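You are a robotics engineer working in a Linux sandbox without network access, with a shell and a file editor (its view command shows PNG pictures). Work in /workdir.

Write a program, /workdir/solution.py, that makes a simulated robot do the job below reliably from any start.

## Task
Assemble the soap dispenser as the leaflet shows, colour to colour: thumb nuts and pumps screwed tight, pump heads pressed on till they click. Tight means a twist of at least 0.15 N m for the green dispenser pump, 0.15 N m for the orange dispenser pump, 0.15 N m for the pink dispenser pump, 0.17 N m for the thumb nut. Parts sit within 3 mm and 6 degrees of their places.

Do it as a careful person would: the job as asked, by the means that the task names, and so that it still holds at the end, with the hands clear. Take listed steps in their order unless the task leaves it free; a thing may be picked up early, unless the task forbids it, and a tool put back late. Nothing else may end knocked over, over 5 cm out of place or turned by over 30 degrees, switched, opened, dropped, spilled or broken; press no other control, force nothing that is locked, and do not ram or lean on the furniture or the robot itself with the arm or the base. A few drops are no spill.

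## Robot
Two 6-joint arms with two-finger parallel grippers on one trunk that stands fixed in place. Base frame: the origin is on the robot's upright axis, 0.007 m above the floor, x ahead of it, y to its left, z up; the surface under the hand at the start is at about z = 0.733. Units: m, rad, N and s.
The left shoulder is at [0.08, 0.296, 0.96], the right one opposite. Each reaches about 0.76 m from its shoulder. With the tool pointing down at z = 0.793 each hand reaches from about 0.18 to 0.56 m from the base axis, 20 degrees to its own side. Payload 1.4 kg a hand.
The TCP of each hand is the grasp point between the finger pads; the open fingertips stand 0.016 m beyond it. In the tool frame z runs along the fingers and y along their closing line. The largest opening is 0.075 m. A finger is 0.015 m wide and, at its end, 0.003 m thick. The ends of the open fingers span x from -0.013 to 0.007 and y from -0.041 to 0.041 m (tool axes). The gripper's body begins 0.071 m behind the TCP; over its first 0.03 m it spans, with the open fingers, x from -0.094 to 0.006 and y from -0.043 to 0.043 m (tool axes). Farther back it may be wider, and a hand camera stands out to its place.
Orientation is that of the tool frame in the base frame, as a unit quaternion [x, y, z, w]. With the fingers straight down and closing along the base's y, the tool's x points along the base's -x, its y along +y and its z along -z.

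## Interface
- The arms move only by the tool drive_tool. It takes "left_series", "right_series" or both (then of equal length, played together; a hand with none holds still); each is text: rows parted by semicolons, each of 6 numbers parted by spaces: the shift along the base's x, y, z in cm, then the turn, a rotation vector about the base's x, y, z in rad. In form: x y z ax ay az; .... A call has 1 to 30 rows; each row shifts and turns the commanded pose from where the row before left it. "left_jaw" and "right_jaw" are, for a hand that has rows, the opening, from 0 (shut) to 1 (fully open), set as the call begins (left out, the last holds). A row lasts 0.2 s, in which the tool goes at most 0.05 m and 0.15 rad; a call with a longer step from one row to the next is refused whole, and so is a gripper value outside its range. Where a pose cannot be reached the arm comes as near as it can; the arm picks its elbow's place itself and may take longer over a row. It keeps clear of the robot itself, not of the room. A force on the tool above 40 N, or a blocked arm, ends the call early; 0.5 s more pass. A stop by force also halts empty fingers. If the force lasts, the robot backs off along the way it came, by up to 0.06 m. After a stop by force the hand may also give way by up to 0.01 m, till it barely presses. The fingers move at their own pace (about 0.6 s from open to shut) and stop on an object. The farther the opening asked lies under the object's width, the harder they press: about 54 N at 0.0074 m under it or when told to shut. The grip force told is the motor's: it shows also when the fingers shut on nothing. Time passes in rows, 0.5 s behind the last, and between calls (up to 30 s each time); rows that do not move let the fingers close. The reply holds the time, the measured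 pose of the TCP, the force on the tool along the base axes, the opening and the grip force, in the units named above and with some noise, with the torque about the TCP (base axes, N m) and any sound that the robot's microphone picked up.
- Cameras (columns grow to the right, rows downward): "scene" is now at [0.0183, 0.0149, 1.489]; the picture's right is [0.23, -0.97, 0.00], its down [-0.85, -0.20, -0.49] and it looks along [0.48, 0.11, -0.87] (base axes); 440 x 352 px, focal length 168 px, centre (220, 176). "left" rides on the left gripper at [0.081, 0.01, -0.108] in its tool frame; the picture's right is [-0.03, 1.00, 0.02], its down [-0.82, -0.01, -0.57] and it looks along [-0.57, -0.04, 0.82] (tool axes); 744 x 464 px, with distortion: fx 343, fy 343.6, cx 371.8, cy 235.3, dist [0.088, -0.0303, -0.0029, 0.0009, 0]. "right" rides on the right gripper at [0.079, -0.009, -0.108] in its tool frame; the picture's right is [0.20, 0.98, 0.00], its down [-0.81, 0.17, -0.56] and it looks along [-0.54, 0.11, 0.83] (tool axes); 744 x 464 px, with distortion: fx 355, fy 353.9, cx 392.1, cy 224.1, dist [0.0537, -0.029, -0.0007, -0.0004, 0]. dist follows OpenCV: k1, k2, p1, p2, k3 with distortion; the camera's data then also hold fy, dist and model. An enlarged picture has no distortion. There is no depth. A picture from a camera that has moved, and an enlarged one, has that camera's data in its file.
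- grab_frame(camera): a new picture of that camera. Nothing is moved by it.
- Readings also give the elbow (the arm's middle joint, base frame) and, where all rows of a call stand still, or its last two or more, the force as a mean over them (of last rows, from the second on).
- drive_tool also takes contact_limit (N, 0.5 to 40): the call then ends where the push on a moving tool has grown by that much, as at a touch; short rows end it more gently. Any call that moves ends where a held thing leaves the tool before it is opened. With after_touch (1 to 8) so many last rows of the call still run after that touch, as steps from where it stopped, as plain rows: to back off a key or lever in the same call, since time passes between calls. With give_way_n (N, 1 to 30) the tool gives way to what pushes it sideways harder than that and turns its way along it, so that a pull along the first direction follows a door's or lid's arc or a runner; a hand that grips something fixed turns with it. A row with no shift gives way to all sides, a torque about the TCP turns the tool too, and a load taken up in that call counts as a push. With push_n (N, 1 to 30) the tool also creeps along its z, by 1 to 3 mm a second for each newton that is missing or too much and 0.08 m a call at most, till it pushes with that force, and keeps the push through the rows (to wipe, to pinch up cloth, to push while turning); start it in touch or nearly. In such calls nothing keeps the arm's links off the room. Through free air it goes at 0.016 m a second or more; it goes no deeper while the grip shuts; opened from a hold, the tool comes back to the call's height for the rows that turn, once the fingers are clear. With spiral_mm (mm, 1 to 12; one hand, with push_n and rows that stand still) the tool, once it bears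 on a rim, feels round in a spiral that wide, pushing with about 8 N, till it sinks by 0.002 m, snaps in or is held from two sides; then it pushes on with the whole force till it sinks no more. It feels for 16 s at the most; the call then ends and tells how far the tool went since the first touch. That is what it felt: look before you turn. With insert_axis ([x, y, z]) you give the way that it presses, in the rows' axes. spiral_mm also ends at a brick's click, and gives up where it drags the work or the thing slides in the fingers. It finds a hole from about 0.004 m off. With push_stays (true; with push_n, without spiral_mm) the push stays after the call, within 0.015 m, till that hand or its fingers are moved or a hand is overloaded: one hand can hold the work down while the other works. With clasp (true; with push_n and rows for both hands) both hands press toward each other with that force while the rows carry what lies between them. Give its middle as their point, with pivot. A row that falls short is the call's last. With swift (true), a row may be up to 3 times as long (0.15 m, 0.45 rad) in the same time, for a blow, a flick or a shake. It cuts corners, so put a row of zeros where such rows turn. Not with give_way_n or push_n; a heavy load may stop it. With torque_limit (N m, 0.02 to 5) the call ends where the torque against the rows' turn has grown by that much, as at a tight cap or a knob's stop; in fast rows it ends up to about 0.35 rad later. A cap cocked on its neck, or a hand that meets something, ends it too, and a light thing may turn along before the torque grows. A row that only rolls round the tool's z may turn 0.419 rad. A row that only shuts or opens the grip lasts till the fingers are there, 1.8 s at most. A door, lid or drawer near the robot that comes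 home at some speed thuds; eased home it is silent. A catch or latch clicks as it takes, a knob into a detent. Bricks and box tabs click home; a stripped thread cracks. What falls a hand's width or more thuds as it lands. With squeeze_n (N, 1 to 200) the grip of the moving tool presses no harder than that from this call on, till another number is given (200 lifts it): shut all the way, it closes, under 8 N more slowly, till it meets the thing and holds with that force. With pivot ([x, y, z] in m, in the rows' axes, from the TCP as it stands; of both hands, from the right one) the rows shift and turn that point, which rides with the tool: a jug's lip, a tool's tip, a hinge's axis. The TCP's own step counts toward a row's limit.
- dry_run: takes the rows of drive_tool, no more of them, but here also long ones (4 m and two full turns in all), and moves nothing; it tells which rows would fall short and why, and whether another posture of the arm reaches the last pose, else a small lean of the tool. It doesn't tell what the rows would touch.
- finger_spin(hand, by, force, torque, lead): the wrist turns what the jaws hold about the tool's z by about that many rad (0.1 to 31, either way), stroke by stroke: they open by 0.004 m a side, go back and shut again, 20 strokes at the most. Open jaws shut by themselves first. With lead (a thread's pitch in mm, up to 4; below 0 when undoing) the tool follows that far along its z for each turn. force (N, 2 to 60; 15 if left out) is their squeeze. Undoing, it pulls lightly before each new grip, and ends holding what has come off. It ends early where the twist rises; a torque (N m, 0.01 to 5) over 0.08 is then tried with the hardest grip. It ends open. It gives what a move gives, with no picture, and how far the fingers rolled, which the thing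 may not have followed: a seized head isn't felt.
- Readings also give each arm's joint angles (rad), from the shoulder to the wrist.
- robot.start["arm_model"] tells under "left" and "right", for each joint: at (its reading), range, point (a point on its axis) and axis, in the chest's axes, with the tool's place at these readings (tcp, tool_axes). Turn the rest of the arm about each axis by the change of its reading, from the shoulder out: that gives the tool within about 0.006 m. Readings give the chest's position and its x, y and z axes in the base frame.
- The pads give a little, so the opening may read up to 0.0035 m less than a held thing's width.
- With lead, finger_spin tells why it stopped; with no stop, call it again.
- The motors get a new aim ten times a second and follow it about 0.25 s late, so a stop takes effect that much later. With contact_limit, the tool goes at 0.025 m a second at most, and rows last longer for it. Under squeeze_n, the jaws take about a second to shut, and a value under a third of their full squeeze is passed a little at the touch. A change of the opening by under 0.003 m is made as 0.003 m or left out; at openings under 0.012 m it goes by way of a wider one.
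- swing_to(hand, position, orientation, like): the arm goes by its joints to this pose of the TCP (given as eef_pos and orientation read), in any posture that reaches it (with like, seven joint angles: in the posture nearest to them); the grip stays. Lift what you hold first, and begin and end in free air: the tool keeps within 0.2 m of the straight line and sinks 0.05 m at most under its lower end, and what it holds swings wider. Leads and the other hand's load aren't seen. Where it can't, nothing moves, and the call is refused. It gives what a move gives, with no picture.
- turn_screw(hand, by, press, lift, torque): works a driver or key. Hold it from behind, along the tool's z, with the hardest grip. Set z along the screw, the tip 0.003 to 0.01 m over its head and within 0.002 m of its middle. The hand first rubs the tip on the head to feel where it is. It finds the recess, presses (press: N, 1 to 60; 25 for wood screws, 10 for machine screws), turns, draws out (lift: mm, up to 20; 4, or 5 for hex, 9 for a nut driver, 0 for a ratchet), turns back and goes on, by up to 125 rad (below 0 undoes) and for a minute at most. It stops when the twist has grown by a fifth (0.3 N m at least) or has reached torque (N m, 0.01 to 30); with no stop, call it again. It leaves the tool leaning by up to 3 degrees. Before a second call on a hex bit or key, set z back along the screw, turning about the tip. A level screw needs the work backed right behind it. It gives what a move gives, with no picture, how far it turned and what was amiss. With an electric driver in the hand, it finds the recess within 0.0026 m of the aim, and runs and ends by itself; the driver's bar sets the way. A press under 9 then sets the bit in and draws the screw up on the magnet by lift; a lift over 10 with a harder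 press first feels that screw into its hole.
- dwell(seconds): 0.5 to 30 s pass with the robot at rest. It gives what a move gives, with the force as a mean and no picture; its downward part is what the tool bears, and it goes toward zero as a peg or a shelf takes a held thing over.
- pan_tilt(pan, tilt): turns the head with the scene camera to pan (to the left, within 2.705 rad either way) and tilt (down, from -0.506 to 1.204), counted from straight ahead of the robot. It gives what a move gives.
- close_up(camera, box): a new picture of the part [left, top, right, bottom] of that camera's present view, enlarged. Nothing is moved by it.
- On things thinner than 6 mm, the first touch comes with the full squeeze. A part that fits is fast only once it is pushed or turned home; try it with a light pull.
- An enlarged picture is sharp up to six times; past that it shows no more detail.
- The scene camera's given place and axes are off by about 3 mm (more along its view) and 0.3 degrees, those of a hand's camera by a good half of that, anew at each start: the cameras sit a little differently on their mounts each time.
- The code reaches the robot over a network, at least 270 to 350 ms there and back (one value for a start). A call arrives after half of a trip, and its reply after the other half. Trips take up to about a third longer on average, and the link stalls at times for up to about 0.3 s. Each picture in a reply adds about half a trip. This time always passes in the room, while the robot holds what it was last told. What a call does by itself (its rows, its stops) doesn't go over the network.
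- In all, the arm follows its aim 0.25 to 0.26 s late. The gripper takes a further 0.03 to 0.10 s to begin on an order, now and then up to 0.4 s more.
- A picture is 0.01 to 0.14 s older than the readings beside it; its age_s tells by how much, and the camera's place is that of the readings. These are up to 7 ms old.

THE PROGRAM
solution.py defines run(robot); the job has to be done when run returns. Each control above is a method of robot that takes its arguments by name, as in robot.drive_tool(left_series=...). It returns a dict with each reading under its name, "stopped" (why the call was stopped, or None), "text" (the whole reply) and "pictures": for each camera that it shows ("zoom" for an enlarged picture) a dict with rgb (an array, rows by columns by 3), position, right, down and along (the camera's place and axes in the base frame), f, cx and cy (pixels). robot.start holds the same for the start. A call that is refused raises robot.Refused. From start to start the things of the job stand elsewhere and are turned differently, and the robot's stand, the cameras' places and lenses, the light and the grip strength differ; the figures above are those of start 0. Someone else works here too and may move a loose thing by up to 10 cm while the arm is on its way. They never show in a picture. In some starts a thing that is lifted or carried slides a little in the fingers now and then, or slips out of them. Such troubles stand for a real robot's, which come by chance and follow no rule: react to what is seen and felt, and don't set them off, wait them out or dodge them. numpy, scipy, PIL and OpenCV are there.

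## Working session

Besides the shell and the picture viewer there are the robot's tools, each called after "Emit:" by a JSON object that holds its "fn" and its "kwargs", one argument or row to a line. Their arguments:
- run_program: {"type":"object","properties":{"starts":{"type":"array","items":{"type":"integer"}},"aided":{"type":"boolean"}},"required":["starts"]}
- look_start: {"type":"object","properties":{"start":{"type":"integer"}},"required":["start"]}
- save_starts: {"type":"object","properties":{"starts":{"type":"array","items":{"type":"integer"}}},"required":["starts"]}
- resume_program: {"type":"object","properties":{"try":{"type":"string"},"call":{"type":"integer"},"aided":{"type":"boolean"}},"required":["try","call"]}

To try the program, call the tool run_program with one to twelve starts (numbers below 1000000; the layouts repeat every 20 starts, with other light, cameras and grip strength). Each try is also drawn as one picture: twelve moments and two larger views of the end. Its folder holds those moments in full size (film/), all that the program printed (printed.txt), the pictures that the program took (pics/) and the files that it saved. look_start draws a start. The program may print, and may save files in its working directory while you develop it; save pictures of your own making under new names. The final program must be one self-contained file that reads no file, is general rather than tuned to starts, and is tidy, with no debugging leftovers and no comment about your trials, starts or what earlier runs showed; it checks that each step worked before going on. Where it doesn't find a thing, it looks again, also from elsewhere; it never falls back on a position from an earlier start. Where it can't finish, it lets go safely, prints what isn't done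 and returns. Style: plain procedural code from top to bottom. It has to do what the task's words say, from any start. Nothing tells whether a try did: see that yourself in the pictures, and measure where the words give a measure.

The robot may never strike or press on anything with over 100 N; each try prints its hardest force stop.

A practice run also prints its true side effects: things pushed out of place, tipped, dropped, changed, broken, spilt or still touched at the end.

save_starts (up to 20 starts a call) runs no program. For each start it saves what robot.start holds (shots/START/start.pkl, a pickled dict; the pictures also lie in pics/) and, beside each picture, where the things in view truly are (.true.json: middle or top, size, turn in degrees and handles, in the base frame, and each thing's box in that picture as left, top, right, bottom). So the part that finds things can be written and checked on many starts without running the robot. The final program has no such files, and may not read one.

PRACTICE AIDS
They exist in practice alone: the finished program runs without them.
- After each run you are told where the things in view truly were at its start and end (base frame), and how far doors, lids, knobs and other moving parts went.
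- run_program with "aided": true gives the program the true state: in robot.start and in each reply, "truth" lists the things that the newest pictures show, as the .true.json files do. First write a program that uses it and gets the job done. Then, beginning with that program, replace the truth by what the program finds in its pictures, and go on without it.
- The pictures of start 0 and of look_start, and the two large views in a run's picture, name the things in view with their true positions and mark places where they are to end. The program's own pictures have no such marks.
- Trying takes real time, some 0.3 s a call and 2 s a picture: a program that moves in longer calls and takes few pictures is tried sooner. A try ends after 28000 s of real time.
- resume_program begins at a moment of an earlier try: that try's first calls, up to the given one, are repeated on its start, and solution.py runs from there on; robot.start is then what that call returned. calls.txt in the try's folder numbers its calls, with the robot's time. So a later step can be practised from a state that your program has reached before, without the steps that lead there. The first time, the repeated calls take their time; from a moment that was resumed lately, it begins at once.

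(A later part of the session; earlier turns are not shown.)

View /workdir/pics/all_scene.png

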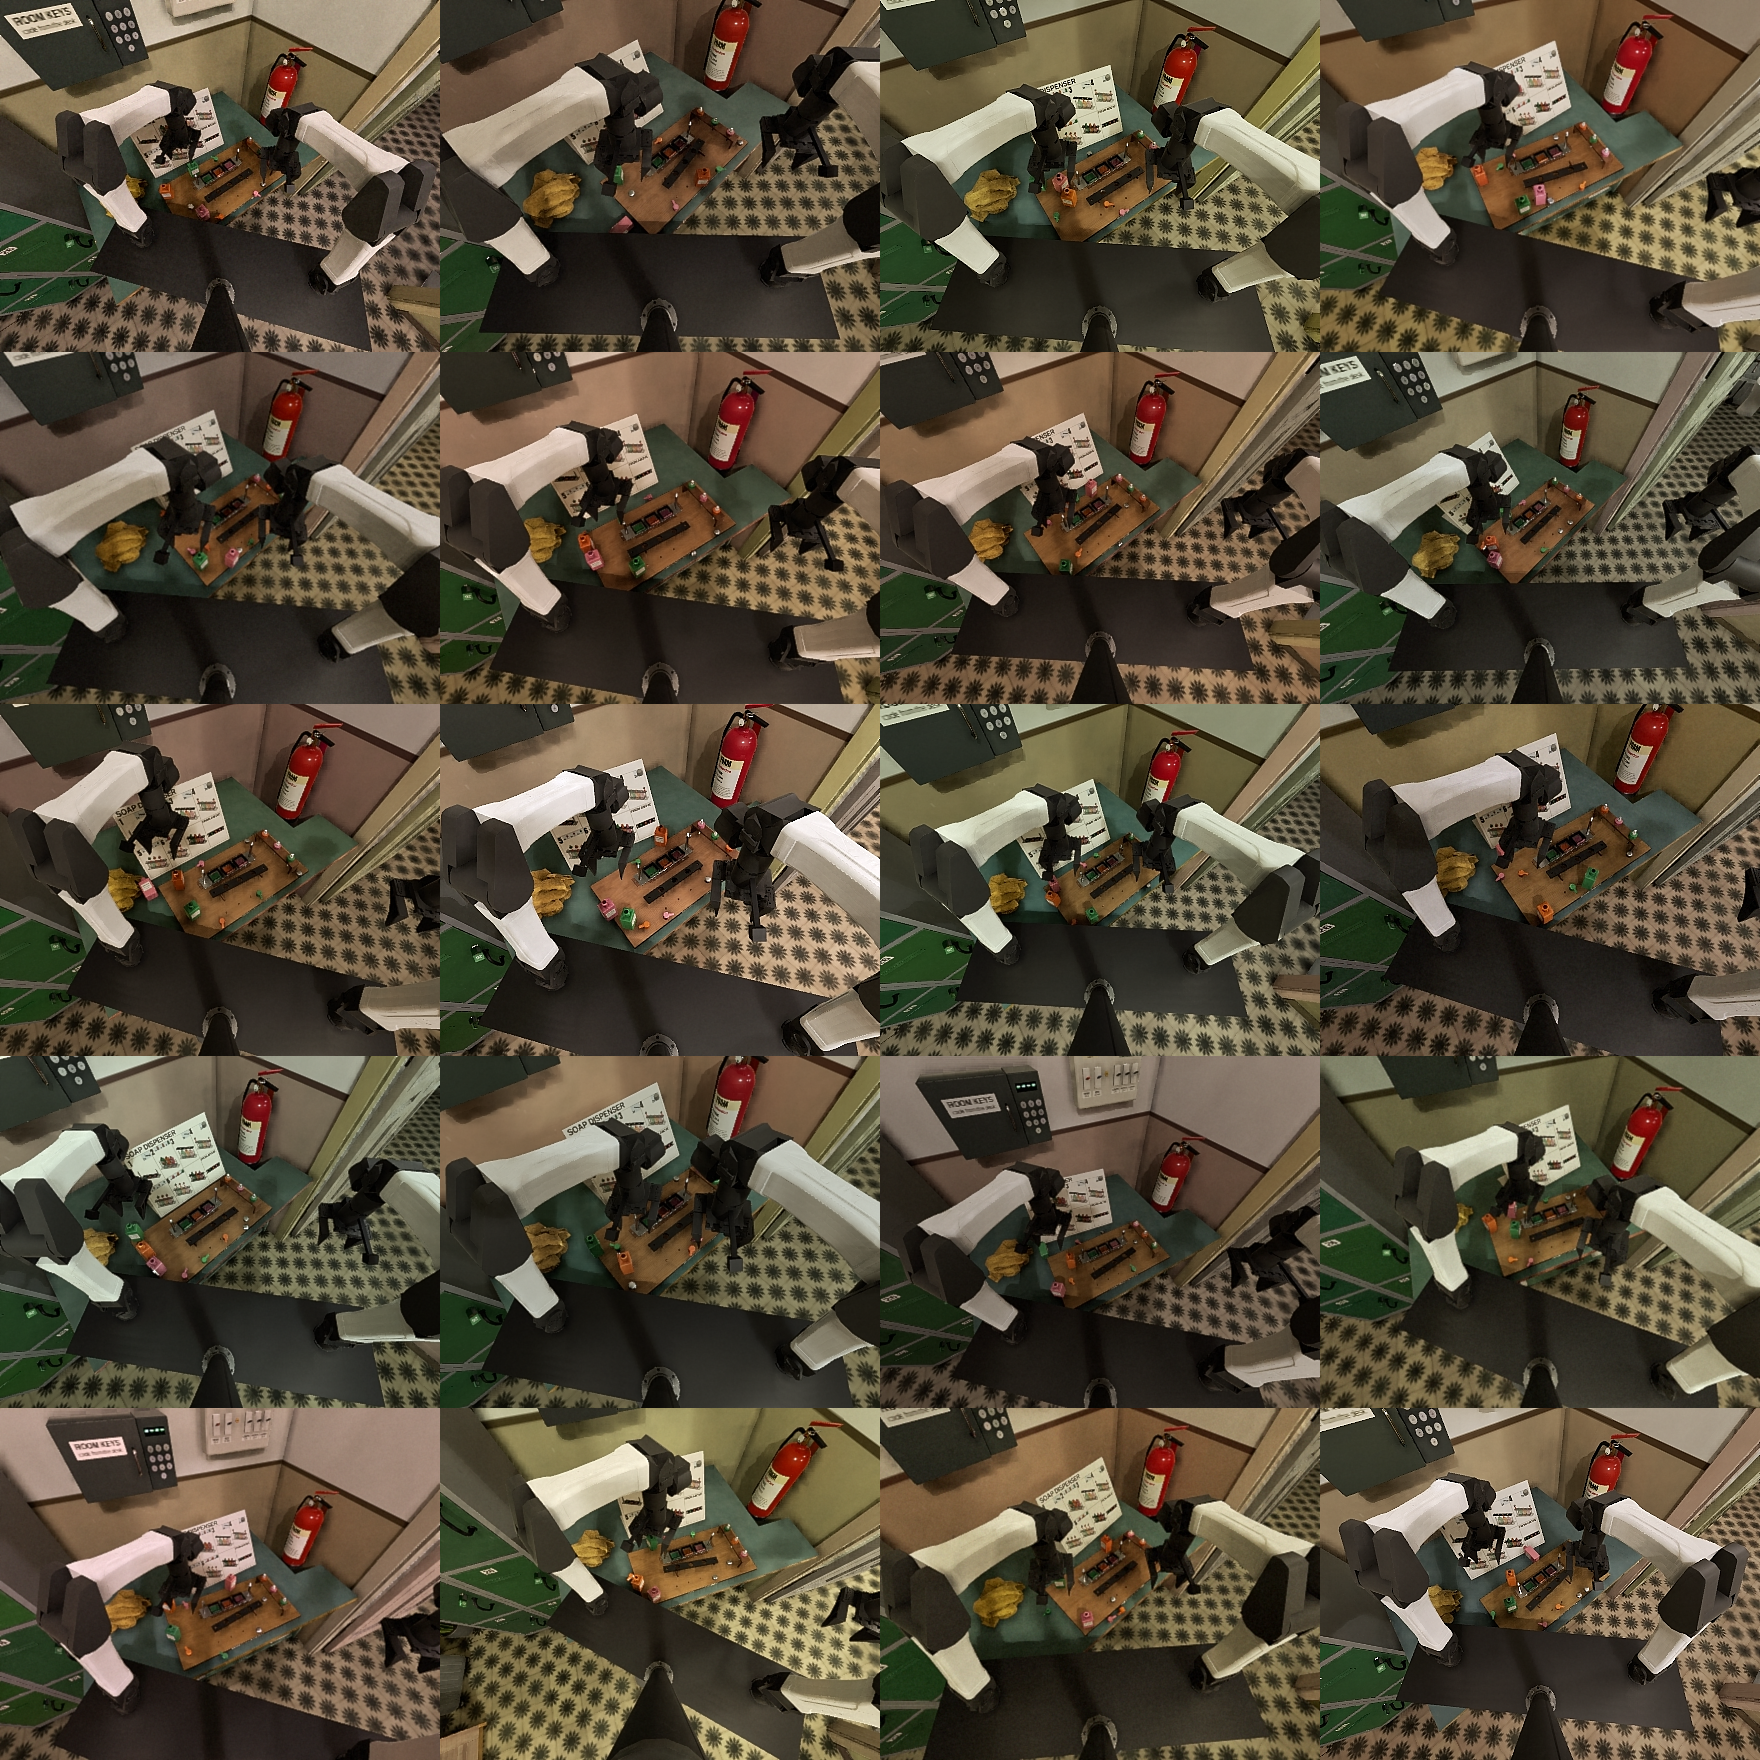

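```bash
cd /workdir; python3 - <<E
import json, numpy as np, pickle
for s in range(20):
    T={}
    for c in ['scene','left','right']:
        for t in json.load(open(f'shots/{s}/pics/000_{c}.true.json'))['things']:
            T[(t['name'],tuple(t['centre']))]=t
    d=list(T.values())
    b=[t for t in d if t['name']=='dispenser board'][0]
    h=[t for t in d if t['name']=='dispenser holder'][0]
    a=np.radians(b['yaw']); R=np.array([[np.cos(a),np.sin(a)],[-np.sin(a),np.cos(a)]])
    print('==',s,len(d), 'scale',round(b['size'][0]/.592,3))
    for t in d:
        p=R@(np.array(t['centre'][:2])-b['centre'][:2])
        if 'foot_top_z' in t and t is not b and 'leaf' not in t['name'] and (t.get('tilt') or t['foot_top_z'][0]<h['foot_top_z'][0]-0.003) or (t['name']=='lock bar' and abs(p[0])>0.002):
            print('   %-26s'%t['name'],t['centre'],np.round(p,3),t.get('size'),t['yaw'],(t['yaw']-b['yaw']+180)%360-180,t.get('tilt'),t.get('foot_top_z'))
E
cat > solution.py <<'E'
import numpy as np
def run(robot):
    s=robot.start
    print(dir(robot))
    for hand,tgt in (('left',[0.12,0.50,1.05]),('right',[0.2,-0.5,1.05])):
        d=(np.array(tgt)-s[hand+'_eef_pos'])*100/12
        r=robot.drive_tool(**{hand+'_series':';'.join(['%f %f %f 0 0 0'%tuple(d)]*12)})
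        print(r['text']); print(r.keys(), r['pictures'].keys())
    r=robot.pan_tilt(pan=0.55,tilt=0.78)
    print(r['text'])
    r=robot.close_up(camera='scene',box=[160,130,280,226])
    print(r['text'], r['pictures']['zoom']['rgb'].shape)
    for b in ([165,135,220,179],[220,135,275,179],[165,172,220,216],[220,172,275,216]):
        r=robot.close_up(camera='scene',box=b)
    r=robot.pan_tilt(pan=0.2,tilt=1.056)
    r=robot.close_up(camera='scene',box=[147,118,293,234])
    for b in ([184,140,257,198],[160,160,233,218],[220,130,293,188],[205,170,278,228]):
        r=robot.close_up(camera='scene',box=b)
        print(r['text'], r['pictures']['zoom']['rgb'].shape)
E
```

```text
== 0 16 scale 0.998
== 1 15 scale 0.948
   pink dispenser bottle      [0.19, 0.138, 0.769] [-0.346 -0.051] [0.044, 0.037, 0.097] -53.0 -9.0 90 [0.747, 0.791]
   lock bar                   [0.46, -0.091, 0.775] [ 0.007 -0.028] [0.261, 0.033, 0.008] 145.0 -171.0 0 [0.771, 0.779]
== 2 16 scale 1.0
   thumb nut                  [0.579, 0.087, 0.761] [-0.001  0.167] [0.024, 0.024, 0.016] -51.0 1.0 90 [0.746, 0.776]
== 3 15 scale 0.978
   lock bar                   [0.447, 0.052, 0.773] [ 0.01  -0.051] [0.27, 0.034, 0.008] 123.0 171.0 0 [0.769, 0.777]
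== 4 15 scale 0.954
   orange dispenser bottle    [0.512, 0.27, 0.766] [-0.22  0.2 ] [0.045, 0.037, 0.097] -42.0 2.0 90 [0.748, 0.784]
== 5 16 scale 0.975
   lock bar                   [0.399, 0.068, 0.766] [-0.024 -0.041] [0.269, 0.034, 0.008] 128.0 177.0 0 [0.762, 0.77]
   pink pump head             [0.608, 0.152, 0.746] [0.05  0.171] [0.022, 0.039, 0.021] 124.0 173.0 89 [0.73, 0.762]
   thumb nut                  [0.362, -0.07, 0.751] [ 0.056 -0.16 ] [0.024, 0.024, 0.016] 137.0 -174.0 42 [0.736, 0.766]
== 6 16 scale 1.0
   lock bar                   [0.429, 0.025, 0.769] [ 0.003 -0.034] [0.276, 0.035, 0.008] 138.0 -174.0 0 [0.765, 0.773]
   thumb nut                  [0.335, -0.07, 0.751] [ 0.011 -0.167] [0.024, 0.024, 0.016] 135.0 -177.0 90 [0.736, 0.766]
== 7 16 scale 1.0
== 8 16 scale 0.985
   pink dispenser bottle      [0.322, 0.403, 0.766] [-0.327  0.169] [0.046, 0.038, 0.1] 138.0 179.0 90 [0.747, 0.785]
   lock bar                   [0.445, 0.041, 0.776] [ 0.003 -0.024] [0.272, 0.034, 0.008] 134.0 175.0 0 [0.772, 0.78]
== 9 16 scale 0.975
   lock bar                   [0.473, 0.057, 0.763] [-0.026 -0.04 ] [0.268, 0.034, 0.008] 141.0 -180.0 0 [0.759, 0.766]
== 10 16 scale 0.936
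   thumb nut                  [0.384, -0.209, 0.757] [ 0.116 -0.155] [0.023, 0.023, 0.015] -179.0 -130.0 38 [0.741, 0.773]
== 11 16 scale 1.0
   lock bar                   [0.486, -0.007, 0.775] [ 0.002 -0.024] [0.276, 0.035, 0.008] 137.0 177.0 0 [0.771, 0.779]
== 12 16 scale 1.0
   lock bar                   [0.445, 0.093, 0.776] [ 0.016 -0.039] [0.276, 0.035, 0.008] 138.0 177.0 0 [0.772, 0.78]
== 13 15 scale 1.0
== 14 15 scale 0.924
   green dispenser bottle     [0.426, 0.379, 0.77] [-0.273  0.189] [0.043, 0.036, 0.094] 36.0 88.0 90 [0.748, 0.791]
   lock bar                   [0.415, 0.015, 0.775] [ 0.008 -0.044] [0.254, 0.032, 0.008] 136.0 -172.0 0 [0.772, 0.779]
   pink pump head             [0.503, 0.218, 0.758] [-0.098  0.15 ] [0.021, 0.037, 0.02] -27.0 25.0 0 [0.748, 0.768]
   thumb nut                  [0.596, 0.104, 0.761] [0.049 0.153] [0.023, 0.023, 0.015] 144.0 -164.0 38 [0.746, 0.776]
== 15 15 scale 0.953
   thumb nut                  [0.454, -0.067, 0.752] [ 0.117 -0.159] [0.023, 0.023, 0.016] 154.0 -159.0 39 [0.736, 0.768]
== 16 15 scale 0.939
   lock bar                   [0.475, 0.049, 0.775] [ 0.014 -0.03 ] [0.259, 0.033, 0.008] -43.0 7.0 0 [0.771, 0.779]
   green pump head            [0.294, 0.07, 0.757] [-0.118 -0.155] [0.021, 0.037, 0.02] 161.0 -149.0 0 [0.747, 0.767]
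== 17 16 scale 0.938
   lock bar                   [0.426, 0.071, 0.769] [-0.015 -0.026] [0.259, 0.033, 0.008] 128.0 172.0 0 [0.765, 0.773]
   orange pump head           [0.248, 0.296, 0.751] [-0.3    0.012] [0.021, 0.037, 0.02] -97.0 -53.0 0 [0.741, 0.761]
   pink pump head             [0.525, 0.246, 0.75] [-0.066  0.169] [0.021, 0.037, 0.02] 161.0 -155.0 89 [0.735, 0.765]
== 18 15 scale 0.907
   green dispenser pump       [0.577, -0.284, 0.79] [ 0.184 -0.08 ] [0.028, 0.028, 0.073] -71.0 -19.0 4 [0.752, 0.828]
   green pump head            [0.357, 0.188, 0.742] [-0.324  0.037] [0.02, 0.036, 0.019] 28.0 80.0 180 [0.732, 0.752]
   orange pump head           [0.342, -0.114, 0.74] [-0.095 -0.161] [0.02, 0.036, 0.019] -71.0 -19.0 89 [0.726, 0.755]
   pink pump head             [0.312, -0.075, 0.742] [-0.144 -0.16 ] [0.02, 0.036, 0.019] 26.0 78.0 0 [0.732, 0.752]
== 19 16 scale 0.931
   pink dispenser bottle      [0.563, 0.1, 0.771] [0.051 0.19 ] [0.044, 0.036, 0.095] 47.0 93.0 82 [0.743, 0.8]
   lock bar                   [0.37, -0.002, 0.771] [-0.01 -0.02] [0.257, 0.032, 0.008] 141.0 -173.0 0 [0.767, 0.775]
```

Emit:
{"fn": "run_program", "kwargs": {
  "starts": [0]
}}

```text
start 0: the program ran to its end; ended at 14 s after 14 calls; force stops 0; side effects: none; picture: runs/003_start0/film.png
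truly, at the start (base frame, m): green dispenser bottle middle [0.414, 0.239, 0.797], turned -46.0 degrees; orange dispenser bottle middle [0.27, 0.321, 0.797], turned 109.0 degrees; pink dispenser bottle middle [0.209, 0.133, 0.797], turned 55.0 degrees; lock bar middle [0.383, 0.05, 0.763], turned 139.0 degrees; green dispenser pump middle [0.578, -0.067, 0.797], turned 50.0 degrees; green pump head middle [0.52, 0.16, 0.757], turned 173.0 degrees; orange dispenser pump middle [0.632, -0.006, 0.797], turned -49.0 degrees; orange pump head middle [0.217, 0.064, 0.757], turned -154.0 degrees; pink dispenser pump middle [0.524, -0.128, 0.797], turned 37.0 degrees; pink pump head middle [0.362, -0.085, 0.757], turned -27.0 degrees; thumb nut middle [0.236, 0.203, 0.755], turned -117.0 degrees; thumb nut middle [0.426, -0.108, 0.755], turned -128.0 degrees; dispenser holder middle [0.447, 0.123, 0.798], turned -41.0 degrees; dispenser leaflet middle [0.565, 0.351, 0.866], turned -44.0 degrees; dispenser board middle [0.41, 0.081, 0.767], turned -41.0 degrees; yellow t-shirt middle [0.229, 0.533, 0.761], its own corners (two of the hem, then the upper outer ends) [[0.174, 0.497, 0.735], [0.258, 0.461, 0.735], [0.299, 0.466, 0.734], [0.138, 0.554, 0.734]], the middle of its top edge [0.311, 0.594, 0.735], 20% lying open
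truly, at the end (base frame, m): green dispenser bottle middle [0.414, 0.239, 0.797], turned -46.0 degrees; orange dispenser bottle middle [0.27, 0.321, 0.797], turned 109.0 degrees; pink dispenser bottle middle [0.209, 0.133, 0.797], turned 55.0 degrees; lock bar middle [0.383, 0.05, 0.763], turned 139.0 degrees; green dispenser pump middle [0.578, -0.067, 0.797], turned 50.0 degrees; green pump head middle [0.52, 0.16, 0.757], turned 173.0 degrees; orange dispenser pump middle [0.632, -0.006, 0.797], turned -49.0 degrees; orange pump head middle [0.217, 0.064, 0.757], turned -154.0 degrees; pink dispenser pump middle [0.524, -0.128, 0.797], turned 37.0 degrees; pink pump head middle [0.362, -0.085, 0.757], turned -27.0 degrees; thumb nut middle [0.426, -0.108, 0.755], turned -128.0 degrees; yellow t-shirt middle [0.229, 0.533, 0.761], its own corners (two of the hem, then the upper outer ends) [[0.174, 0.497, 0.735], [0.258, 0.461, 0.735], [0.299, 0.466, 0.734], [0.138, 0.554, 0.734]], the middle of its top edge [0.311, 0.594, 0.735], 20% lying open
truly, parts that move: lock of locker twenty-six turns from 0 (shut) to 90 (open) degrees: 70.8 at the start, 70.8 to 70.8 on the way, 70.8 at the end
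s: [0.1698, 0.4433, 1.0269]
left_orientation: [-0.003, 1.0, 0.008, -0.003]
left_ft_force: [0.2, -0.8, -1.5]
left_moment: [0.04, 0.0, 0.02]
left_opening: 0.075
left_grip_force: 0.1
left_joint angles: [-0.738, -0.225, 0.0, 1.836, 1.522, 1.587, -0.733]
left_elbow: [0.031, 0.2741, 1.2172]
right_eef_pos: [0.2181, -0.4353, 1.0365]
right_orientation: [-0.001, 1.0, -0.007, 0.014]
right_ft_force: [-1.0, 1.2, -1.5]
right_moment: [-0.05, 0.0, -0.08]
right_opening: 0.075
right_grip_force: 0.2
right_joint angles: [-0.592, -0.115, 0.0, 1.703, 1.522, 1.567, -0.593]
right_elbow: [0.0511, -0.2938, 1.2219]
right hand out of reach, approached as far as the arm can: row 11 (row 11: joint 4 at its end (1 is at the shoulder); short by 0.035 m and 0.0 rad)
right joints allow a turn about the tool's z of: [1.92, -0.524]
chest position: [0.0, -0.0, 0.9601]
chest axes: [[1.0, 0.0, 0.0], [0.0, 1.0, 0.0], [0.0, 0.0, 1.0]]
head pan, tilt: [0.229, 1.056]
dict_keys(['stopped', 'text', 'clock', 'left_eef_pos', 'left_orientation', 'left_ft_force', 'left_moment', 'left_opening', 'left_grip_force', 'left_joint angles', 'left_elbow', 'right_eef_pos', 'right_orientation', 'right_ft_force', 'right_moment', 'right_opening', 'right_grip_force', 'right_joint angles', 'right_elbow', 'right hand out of reach, approached as far as the arm can', "right joints allow a turn about the tool's z of", 'chest position', 'chest axes', 'head pan, tilt', 'pictures']) dict_keys([])
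clock: 7.3
left_eef_pos: [0.1698, 0.4433, 1.0269]
left_orientation: [-0.003, 1.0, 0.008, -0.003]
left_ft_force: [0.6, -0.9, -0.9]
left_moment: [0.0, 0.01, 0.04]
left_opening: 0.075
left_grip_force: 0.0
left_joint angles: [-0.738, -0.225, 0.0, 1.836, 1.522, 1.587, -0.733]
left_elbow: [0.031, 0.2741, 1.2172]
right_eef_pos: [0.2182, -0.4353, 1.0365]
right_orientation: [-0.001, 1.0, -0.008, 0.014]
right_ft_force: [-0.8, 1.6, -1.5]
right_moment: [-0.05, -0.03, -0.04]
right_opening: 0.075
right_grip_force: 0.1
right_joint angles: [-0.592, -0.115, 0.0, 1.703, 1.52, 1.567, -0.593]
right_elbow: [0.0511, -0.2938, 1.2219]
chest position: [0.0, -0.0, 0.9601]
chest axes: [[1.0, 0.0, 0.0], [0.0, 1.0, 0.0], [0.0, 0.0, 1.0]]
head pan, tilt: [0.548, 0.78]
3.67 times; it has an f, cx and cy of its own (352, 440, 3)
6.03 times; it has an f, cx and cy of its own (352, 440, 3)
6.03 times; it has an f, cx and cy of its own (352, 440, 3)
6.03 times; it has an f, cx and cy of its own (352, 440, 3)
6.03 times; it has an f, cx and cy of its own (352, 440, 3)
```

```bash
cd /workdir; ls -R runs/003_start0; head -c 1500 runs/003_start0/printed.txt; cat runs/003_start0/calls.txt | cut -c1-200
mkdir -p tools; cat > tools/mont.py <<'E'
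import sys
from PIL import Image, ImageDraw
def mont(files,out,cols=2,scale=1.0):
    ims=[Image.open(f).convert('RGB') if isinstance(f,str) else Image.fromarray(f) for f in files]
    ims=[i.resize((int(i.width*scale),int(i.height*scale)),Image.LANCZOS) for i in ims]
    w=max(i.width for i in ims);h=max(i.height for i in ims)
    W=Image.new('RGB',(w*cols,h*((len(ims)+cols-1)//cols)))
    for k,i in enumerate(ims):
        if isinstance(files[k],str): ImageDraw.Draw(i).text((2,2),files[k].split('/')[-1],fill=(255,255,0))
        W.paste(i,(w*(k%cols),h*(k//cols)))
    W.save(out)
if __name__=='__main__':
    mont(sys.argv[4:],sys.argv[1],int(sys.argv[2]),float(sys.argv[3]))
E
Z=(runs/003_start0/pics/*zoom*.png); python3 tools/mont.py pics/a.png 2 2 ${Z[@]:1:4};  python3 tools/mont.py pics/b.png 2 1.6 ${Z[0]} ${Z[@]:5:5}
```

```text
runs/003_start0:
calls.txt
film
film.png
pics
printed.txt
solution.py

runs/003_start0/film:
00_0s.png
01_0s.png
02_6s.png
03_6s.png
04_6s.png
05_6s.png
06_11s.png
07_11s.png
08_11s.png
09_11s.png
10_14s.png
11_14s.png

runs/003_start0/pics:
000_left.json
000_left.png
000_right.json
000_right.png
000_scene.json
000_scene.png
005_zoom.json
005_zoom.png
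006_zoom.json
006_zoom.png
007_zoom.json
007_zoom.png
008_zoom.json
008_zoom.png
009_zoom.json
009_zoom.png
012_zoom.json
012_zoom.png
013_zoom.json
013_zoom.png
014_zoom.json
014_zoom.png
015_zoom.json
015_zoom.png
016_zoom.json
016_zoom.png
['Refused', '__class__', '__copy__', '__deepcopy__', '__delattr__', '__dict__', '__dir__', '__doc__', '__eq__', '__firstlineno__', '__format__', '__ge__', '__getattr__', '__getattribute__', '__getstate__', '__gt__', '__hash__', '__init__', '__init_subclass__', '__le__', '__lt__', '__module__', '__ne__', '__new__', '__reduce__', '__reduce_ex__', '__repr__', '__setattr__', '__sizeof__', '__static_attributes__', '__str__', '__subclasshook__', '__weakref__', '_answer', '_n', 'start']
clock: 2.7
left_eef_pos: [0.1698, 0.4433, 1.0269]
left_orientation: [-0.003, 1.0, 0.008, -0.003]
left_ft_force: [-0.2, 0.0, -0.5]
left_moment: [0.06, -0.01, 0.02]
left_opening: 0.075
left_grip_force: 0.0
left_joint angles: [-0.738, -0.225, 0.0, 1.836, 1.522, 1.585, -0.733]
left_elbow: [0.031, 0.2741, 1.2172]
left hand out of reach, approached as far as the arm can: row 10 (row 10: joint 4 at its end (1 is at the shoulder); short by 0.02 m and 0.0 rad)
right_eef_pos: [0.3214, -0.1043, 0.9714]
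right_orientation: [-0.002, 1.0, 0.001, 0.014]
right_ft_force: [-0.2, -0.4, 0.1]
right_moment: [0.0, -0.03, 0.0]
right_opening: 0.075
right_grip_force: 0.1
right_joint angles: [0.576, 0.326, 0.0, 1.473, 1.318, 1.585, 0.572]
right_elbow: [0.148, -0.243, 1.2102]
left joints allow a turn about the tool's z of: [0.175, -1.92]
chest position: [0.0, -0.0, 0.9601]
chest axes: [[1.0, 0.0, 0.0], [0.0, 1.0, 0.0], [0.0, 0.0, 1.0]]
head pan, tilt: [0.229, 1.056]
dict_keys(['stopped', 'text', 'clock', 'left_eef_pos', 'left_or1 2.7 s drive_tool
2 5.8 s drive_tool
3 7.3 s pan_tilt
4 7.6 s close_up
5 8.1 s close_up
6 8.5 s close_up
7 9.0 s close_up
8 9.4 s close_up
9 11.1 s pan_tilt
10 11.5 s close_up
11 12.0 s close_up
12 12.4 s close_up
13 12.9 s close_up
14 13.4 s close_up
```

View /workdir/pics/a.png

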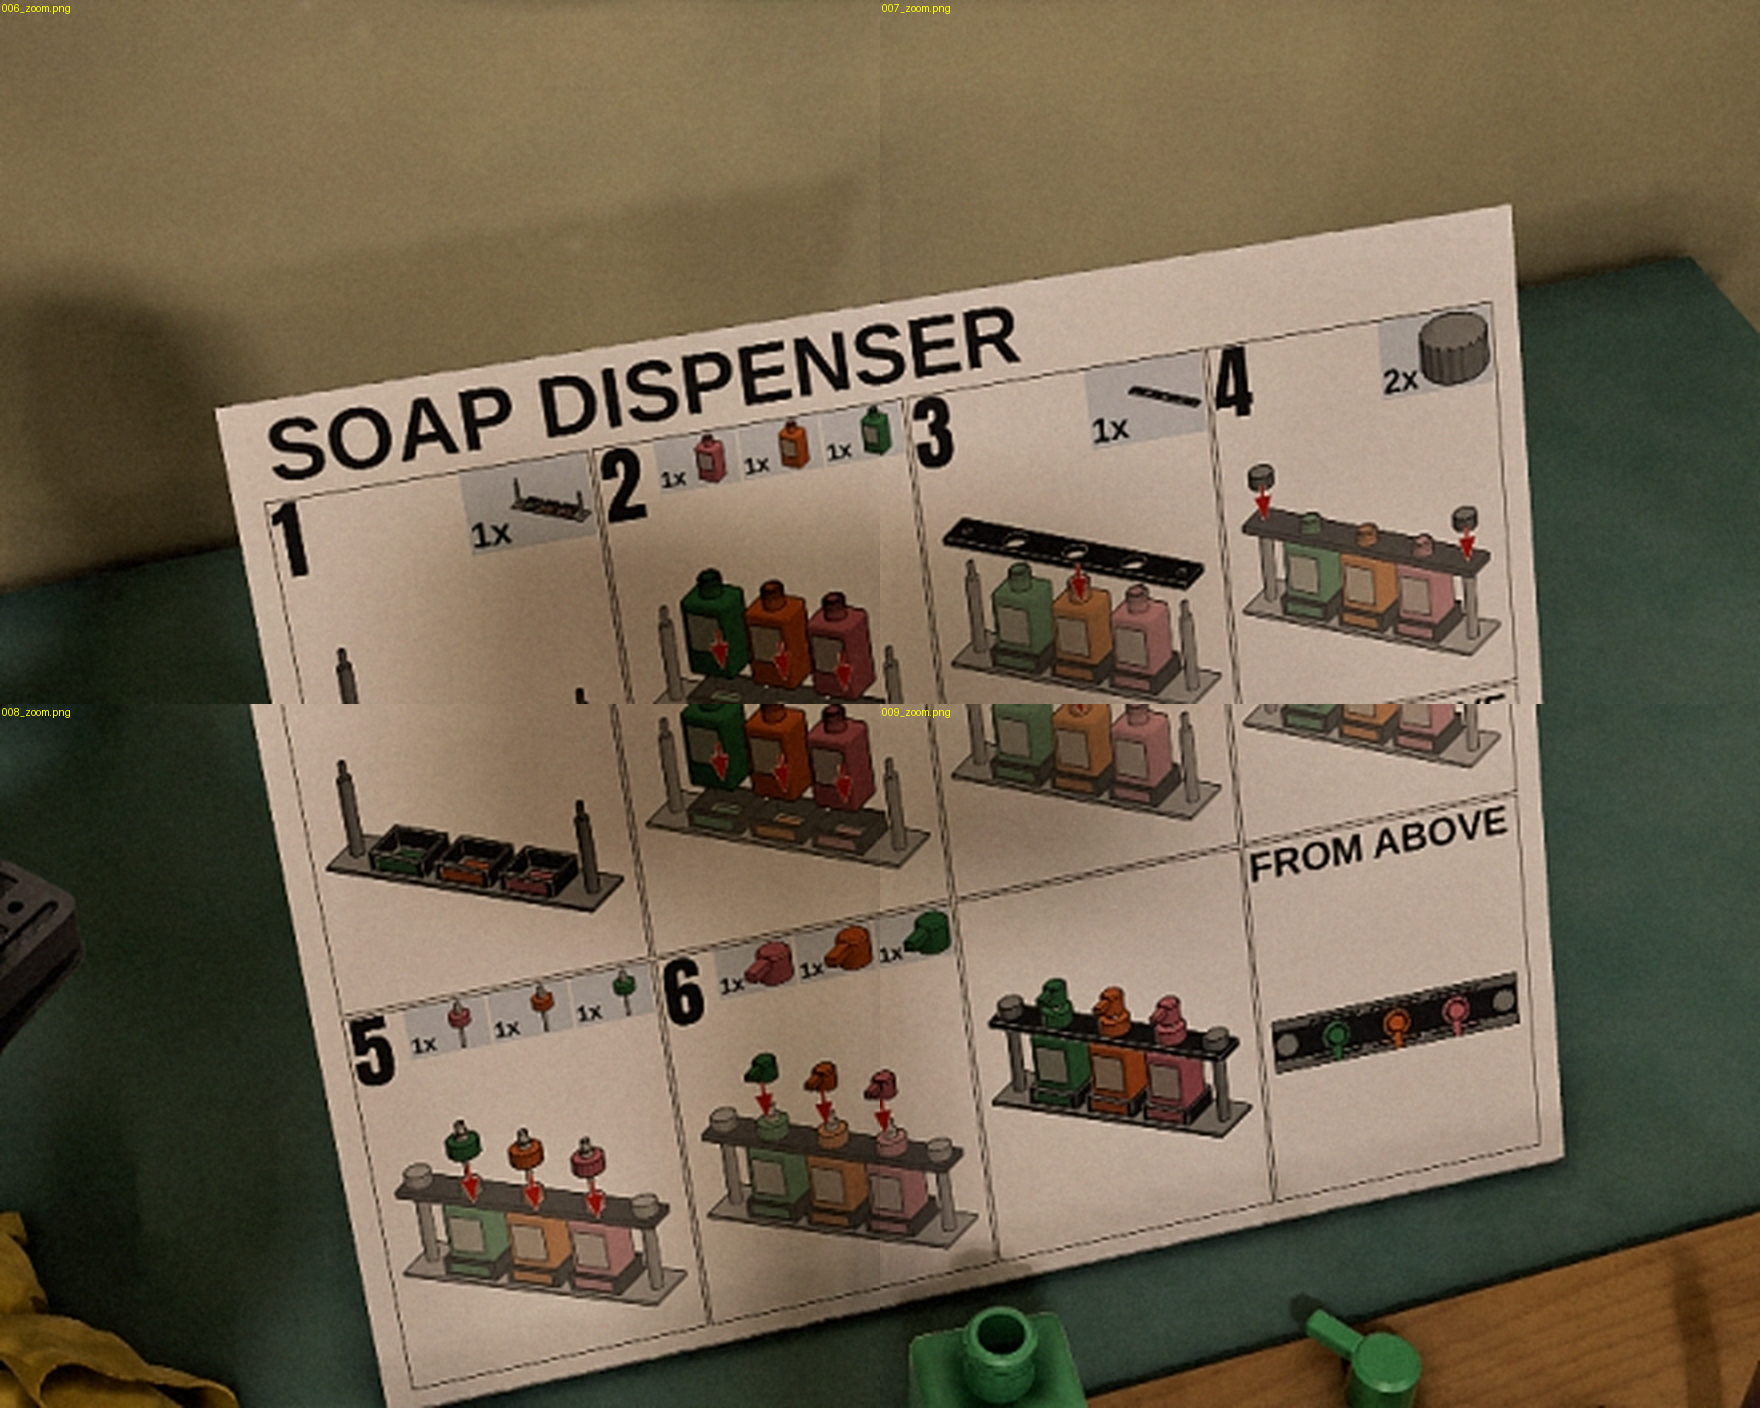

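View /workdir/pics/b.png

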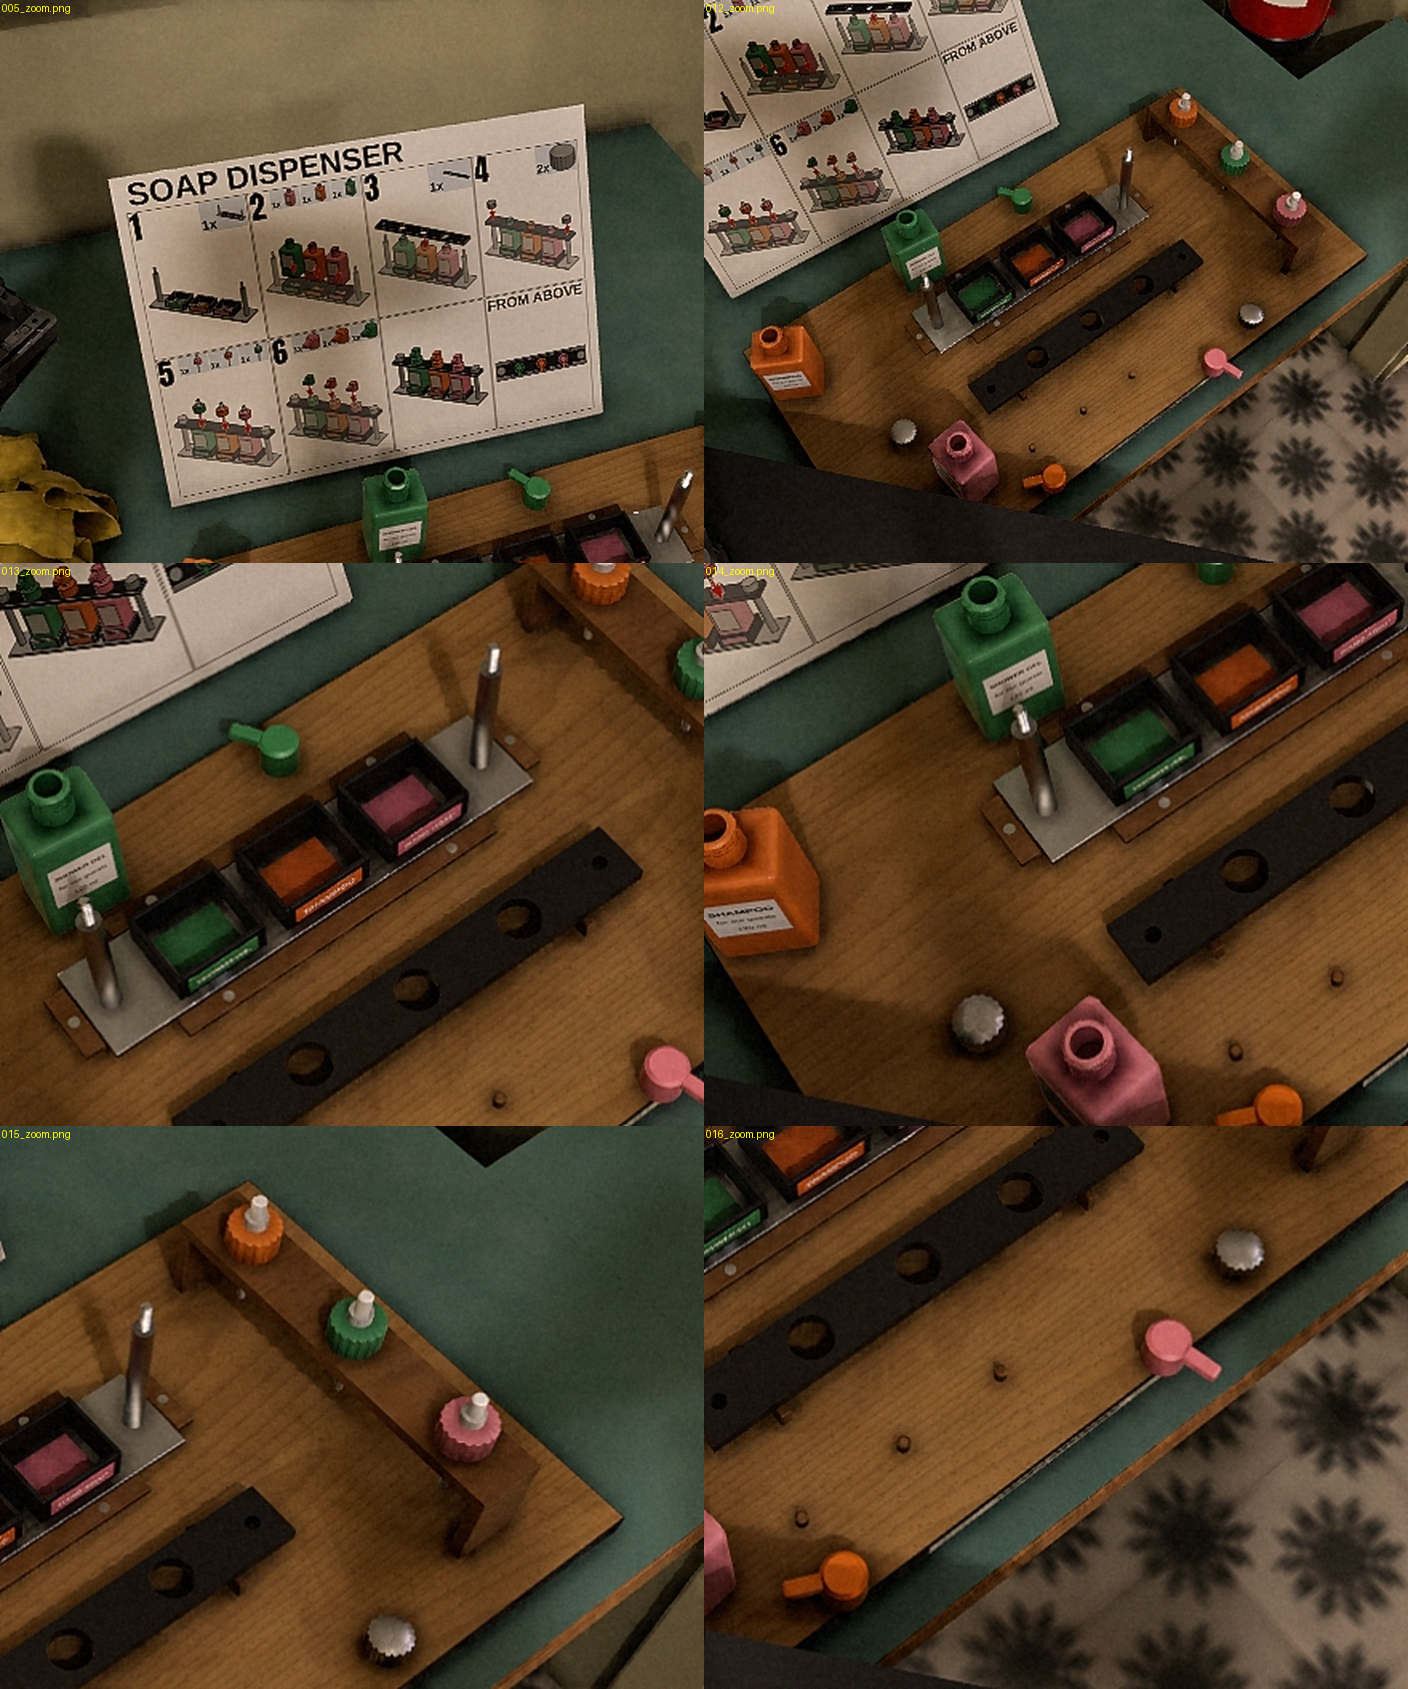

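```bash
cd /workdir; cat > tools/lay.py <<'E'
import json, numpy as np, pickle
def layout(s):
    T={}
    for c in ['scene','left','right']:
        for t in json.load(open(f'/workdir/shots/{s}/pics/000_{c}.true.json'))['things']:
            T[(t['name'],tuple(t['centre']))]=t
    return list(T.values())
def start(s): return pickle.load(open(f'/workdir/shots/{s}/start.pkl','rb'))
E
python3 - <<E
import sys; sys.path.insert(0,'tools')
from lay import *
L=np.array([.06,.3]);Rr=np.array([.06,-.3])
for s in range(20):
    d=layout(s)
    h=[t for t in d if t['name']=='dispenser holder'][0]
    k=h['size'][0]/.276;a=np.radians(h['yaw']);u=np.array([np.cos(a),np.sin(a)])
    f=lambda p:'%2.0f/%2.0f'%(100*np.linalg.norm(p-L),100*np.linalg.norm(p-Rr))
    m=lambda p:'%2.0f'%(100*min(np.linalg.norm(p-L),np.linalg.norm(p-Rr)))
    print('%2d'%s,'hold',*[f(np.array(h['centre'][:2])+u*k*x) for x in(-.12,-.066,0,.066,.12)],'| pumps',*[f(np.array(t['centre'][:2])) for t in d if t['name'].endswith('pump')],'| bar',*[f(np.array(t['centre'][:2])) for t in d if t['name'].endswith('bar')],'| bot',*[m(np.array(t['centre'][:2])) for t in d if t['name'].endswith('bottle')],'| head',*[m(np.array(t['centre'][:2])) for t in d if t['name'].endswith('head')],'| nut',*[f(np.array(t['centre'][:2])) for t in d if t['name'].endswith('nut')])
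for s in (0,1,2,3):
    st=start(s)
    print([ (c,st[c]['f'],st[c]['cx'],st[c]['cy'],st[c]['rgb'].shape) for c in ('scene','left','right')], st['scene']['position'],st['chest position'])
E
```

```text
 0 hold 31/58 36/58 43/57 49/58 54/59 | pumps 63/57 65/64 63/49 | bar 41/48 | bot 36 21 22 | head 48 28 37 | nut 20/53 55/41
 1 hold 45/51 50/51 56/53 62/55 67/57 | pumps 77/57 77/64 77/51 | bar 56/45 | bot 35 35 21 | head 38 57 34 | nut 33/49 80/50
 2 hold 40/55 45/54 52/54 58/54 63/55 | pumps 74/61 71/47 72/54 | bar 49/44 | bot 34 32 35 | head 24 39 33 | nut 56/65 60/38
 3 hold 39/64 43/63 49/63 55/63 60/64 | pumps 67/61 70/69 66/54 | bar 46/52 | bot 27 30 34 | head 36 44 44 | nut 37/44 62/70
 4 hold 47/58 52/58 58/60 65/61 70/63 | pumps 78/58 79/64 80/70 | bar 57/51 | bot 32 45 39 | head 41 38 34 | nut 47/41 72/49
 5 hold 36/61 41/60 47/59 53/59 57/60 | pumps 68/65 64/50 66/57 | bar 41/50 | bot 27 26 21 | head 42 32 57 | nut 48/38 61/43
 6 hold 37/59 42/58 48/58 54/59 60/59 | pumps 68/57 67/50 70/65 | bar 46/49 | bot 21 47 59 | head 53 30 36 | nut 46/36 62/52
 7 hold 42/58 47/58 53/59 60/60 65/62 | pumps 76/68 74/54 74/61 | bar 52/50 | bot 48 30 24 | head 38 30 58 | nut 55/42 62/44
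 8 hold 37/59 42/59 48/59 54/60 59/62 | pumps 68/53 70/68 68/60 | bar 46/51 | bot 23 31 28 | head 42 30 43 | nut 70/50 66/70
 9 hold 42/63 47/64 53/64 59/66 64/68 | pumps 73/67 72/60 74/74 | bar 48/55 | bot 25 62 24 | head 47 28 37 | nut 58/51 71/74
10 hold 39/52 44/51 50/51 56/52 61/53 | pumps 71/59 69/52 69/45 | bar 48/42 | bot 30 24 30 | head 54 22 46 | nut 60/34 65/57
11 hold 42/58 47/58 54/60 60/61 65/63 | pumps 75/57 76/70 75/63 | bar 53/52 | bot 41 29 37 | head 41 33 27 | nut 52/64 72/52
12 hold 34/65 39/64 45/64 51/65 56/66 | pumps 64/57 67/72 65/64 | bar 44/55 | bot 31 22 16 | head 30 42 20 | nut 53/47 57/51
13 hold 38/58 44/58 50/59 56/60 62/62 | pumps 71/62 71/55 72/69 | bar 48/49 | bot 25 25 47 | head 28 39 42 | nut 22/46 67/71
14 hold 38/59 43/58 48/57 54/57 58/57 | pumps 65/47 66/55 | bar 46/47 | bot 37 33 19 | head 41 25 45 | nut 57/67 62/54
15 hold 39/67 44/66 49/66 54/66 59/67 | pumps 66/64 64/56 69/71 | bar 45/57 | bot 32 32 42 | head 55 22 26 | nut 54/46 62/72
16 hold 41/64 45/63 50/62 56/63 61/63 | pumps 67/53 71/68 68/61 | bar 49/54 | bot 25 38 60 | head 33 23 41 | nut 51/45 64/59
17 hold 37/61 41/60 47/60 53/60 57/61 | pumps 68/67 66/59 65/53 | bar 43/52 | bot 38 18 21 | head 55 19 47 | nut 50/44 60/51
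18 hold 52/55 56/55 62/56 68/58 72/59 | pumps 78/52 81/60 82/66 | bar 60/48 | bot 45 65 37 | head 32 34 34 | nut 51/40 85/53
19 hold 34/51 39/51 45/50 51/51 56/52 | pumps 65/43 66/57 65/50 | bar 43/43 | bot 26 36 54 | head 19 34 32 | nut 53/34 57/35Traceback (most recent call last):
  File "<stdin>", line 13, in <module>
KeyError: 'scene'
```

View /workdir/runs/003_start0/film.png

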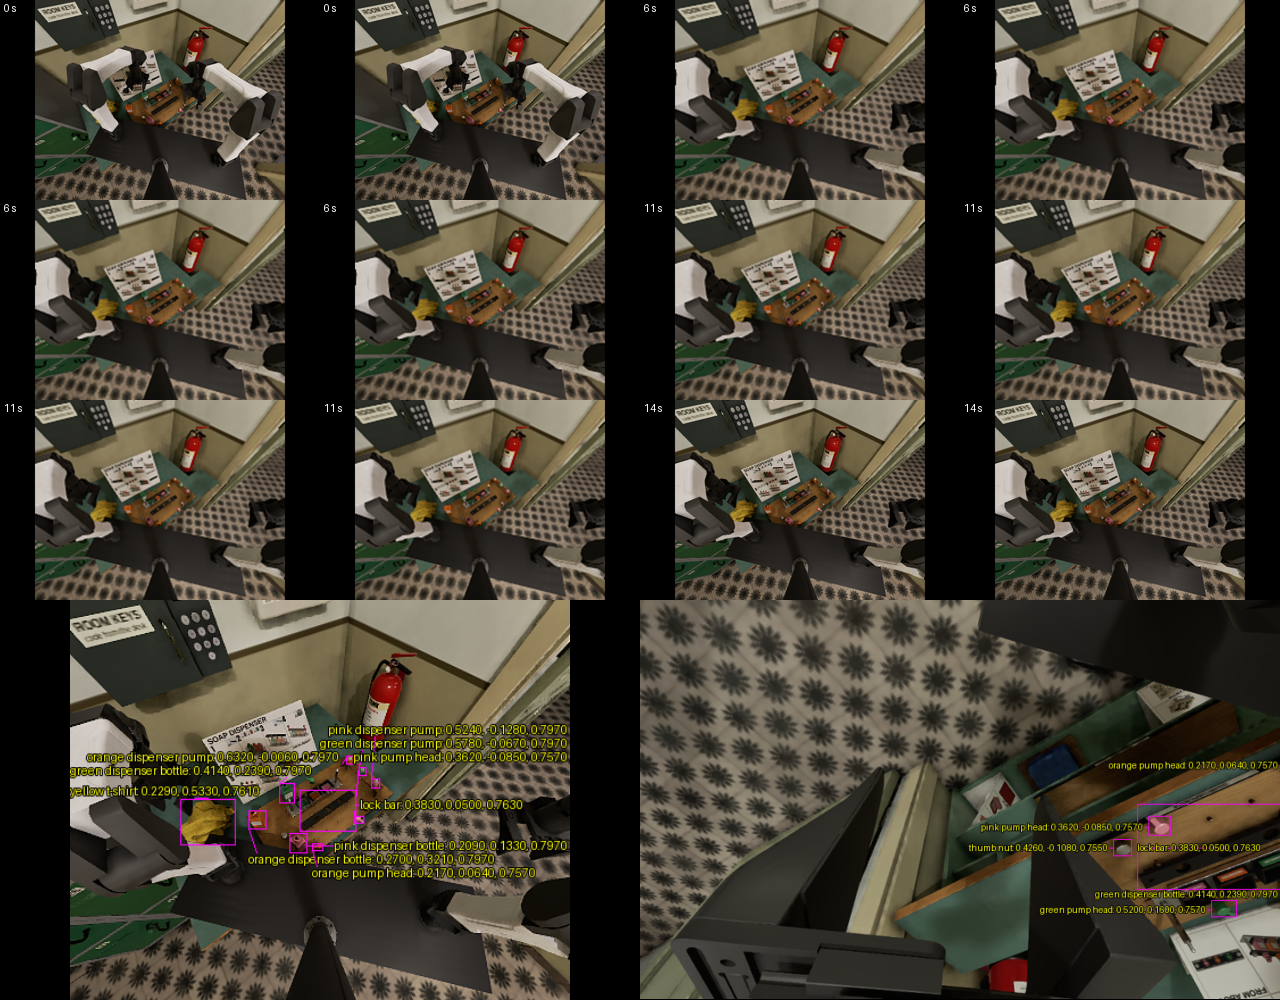

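Emit:
{"fn": "save_starts", "kwargs": {
  "starts": [20,21,22,23,24,25,38,58,1018,39]
}}

```text
shots/20: start.pkl, pics/000_scene.true.json, pics/000_right.true.json, pics/000_left.true.json
shots/21: start.pkl, pics/000_scene.true.json, pics/000_right.true.json, pics/000_left.true.json
shots/22: start.pkl, pics/000_scene.true.json, pics/000_right.true.json, pics/000_left.true.json
shots/23: start.pkl, pics/000_scene.true.json, pics/000_right.true.json, pics/000_left.true.json
shots/24: start.pkl, pics/000_scene.true.json, pics/000_right.true.json, pics/000_left.true.json
shots/25: start.pkl, pics/000_scene.true.json, pics/000_right.true.json, pics/000_left.true.json
shots/38: start.pkl, pics/000_scene.true.json, pics/000_right.true.json, pics/000_left.true.json
shots/58: start.pkl, pics/000_scene.true.json, pics/000_right.true.json, pics/000_left.true.json
shots/1018: start.pkl, pics/000_scene.true.json, pics/000_right.true.json, pics/000_left.true.json
shots/39: start.pkl, pics/000_scene.true.json, pics/000_right.true.json, pics/000_left.true.json
```

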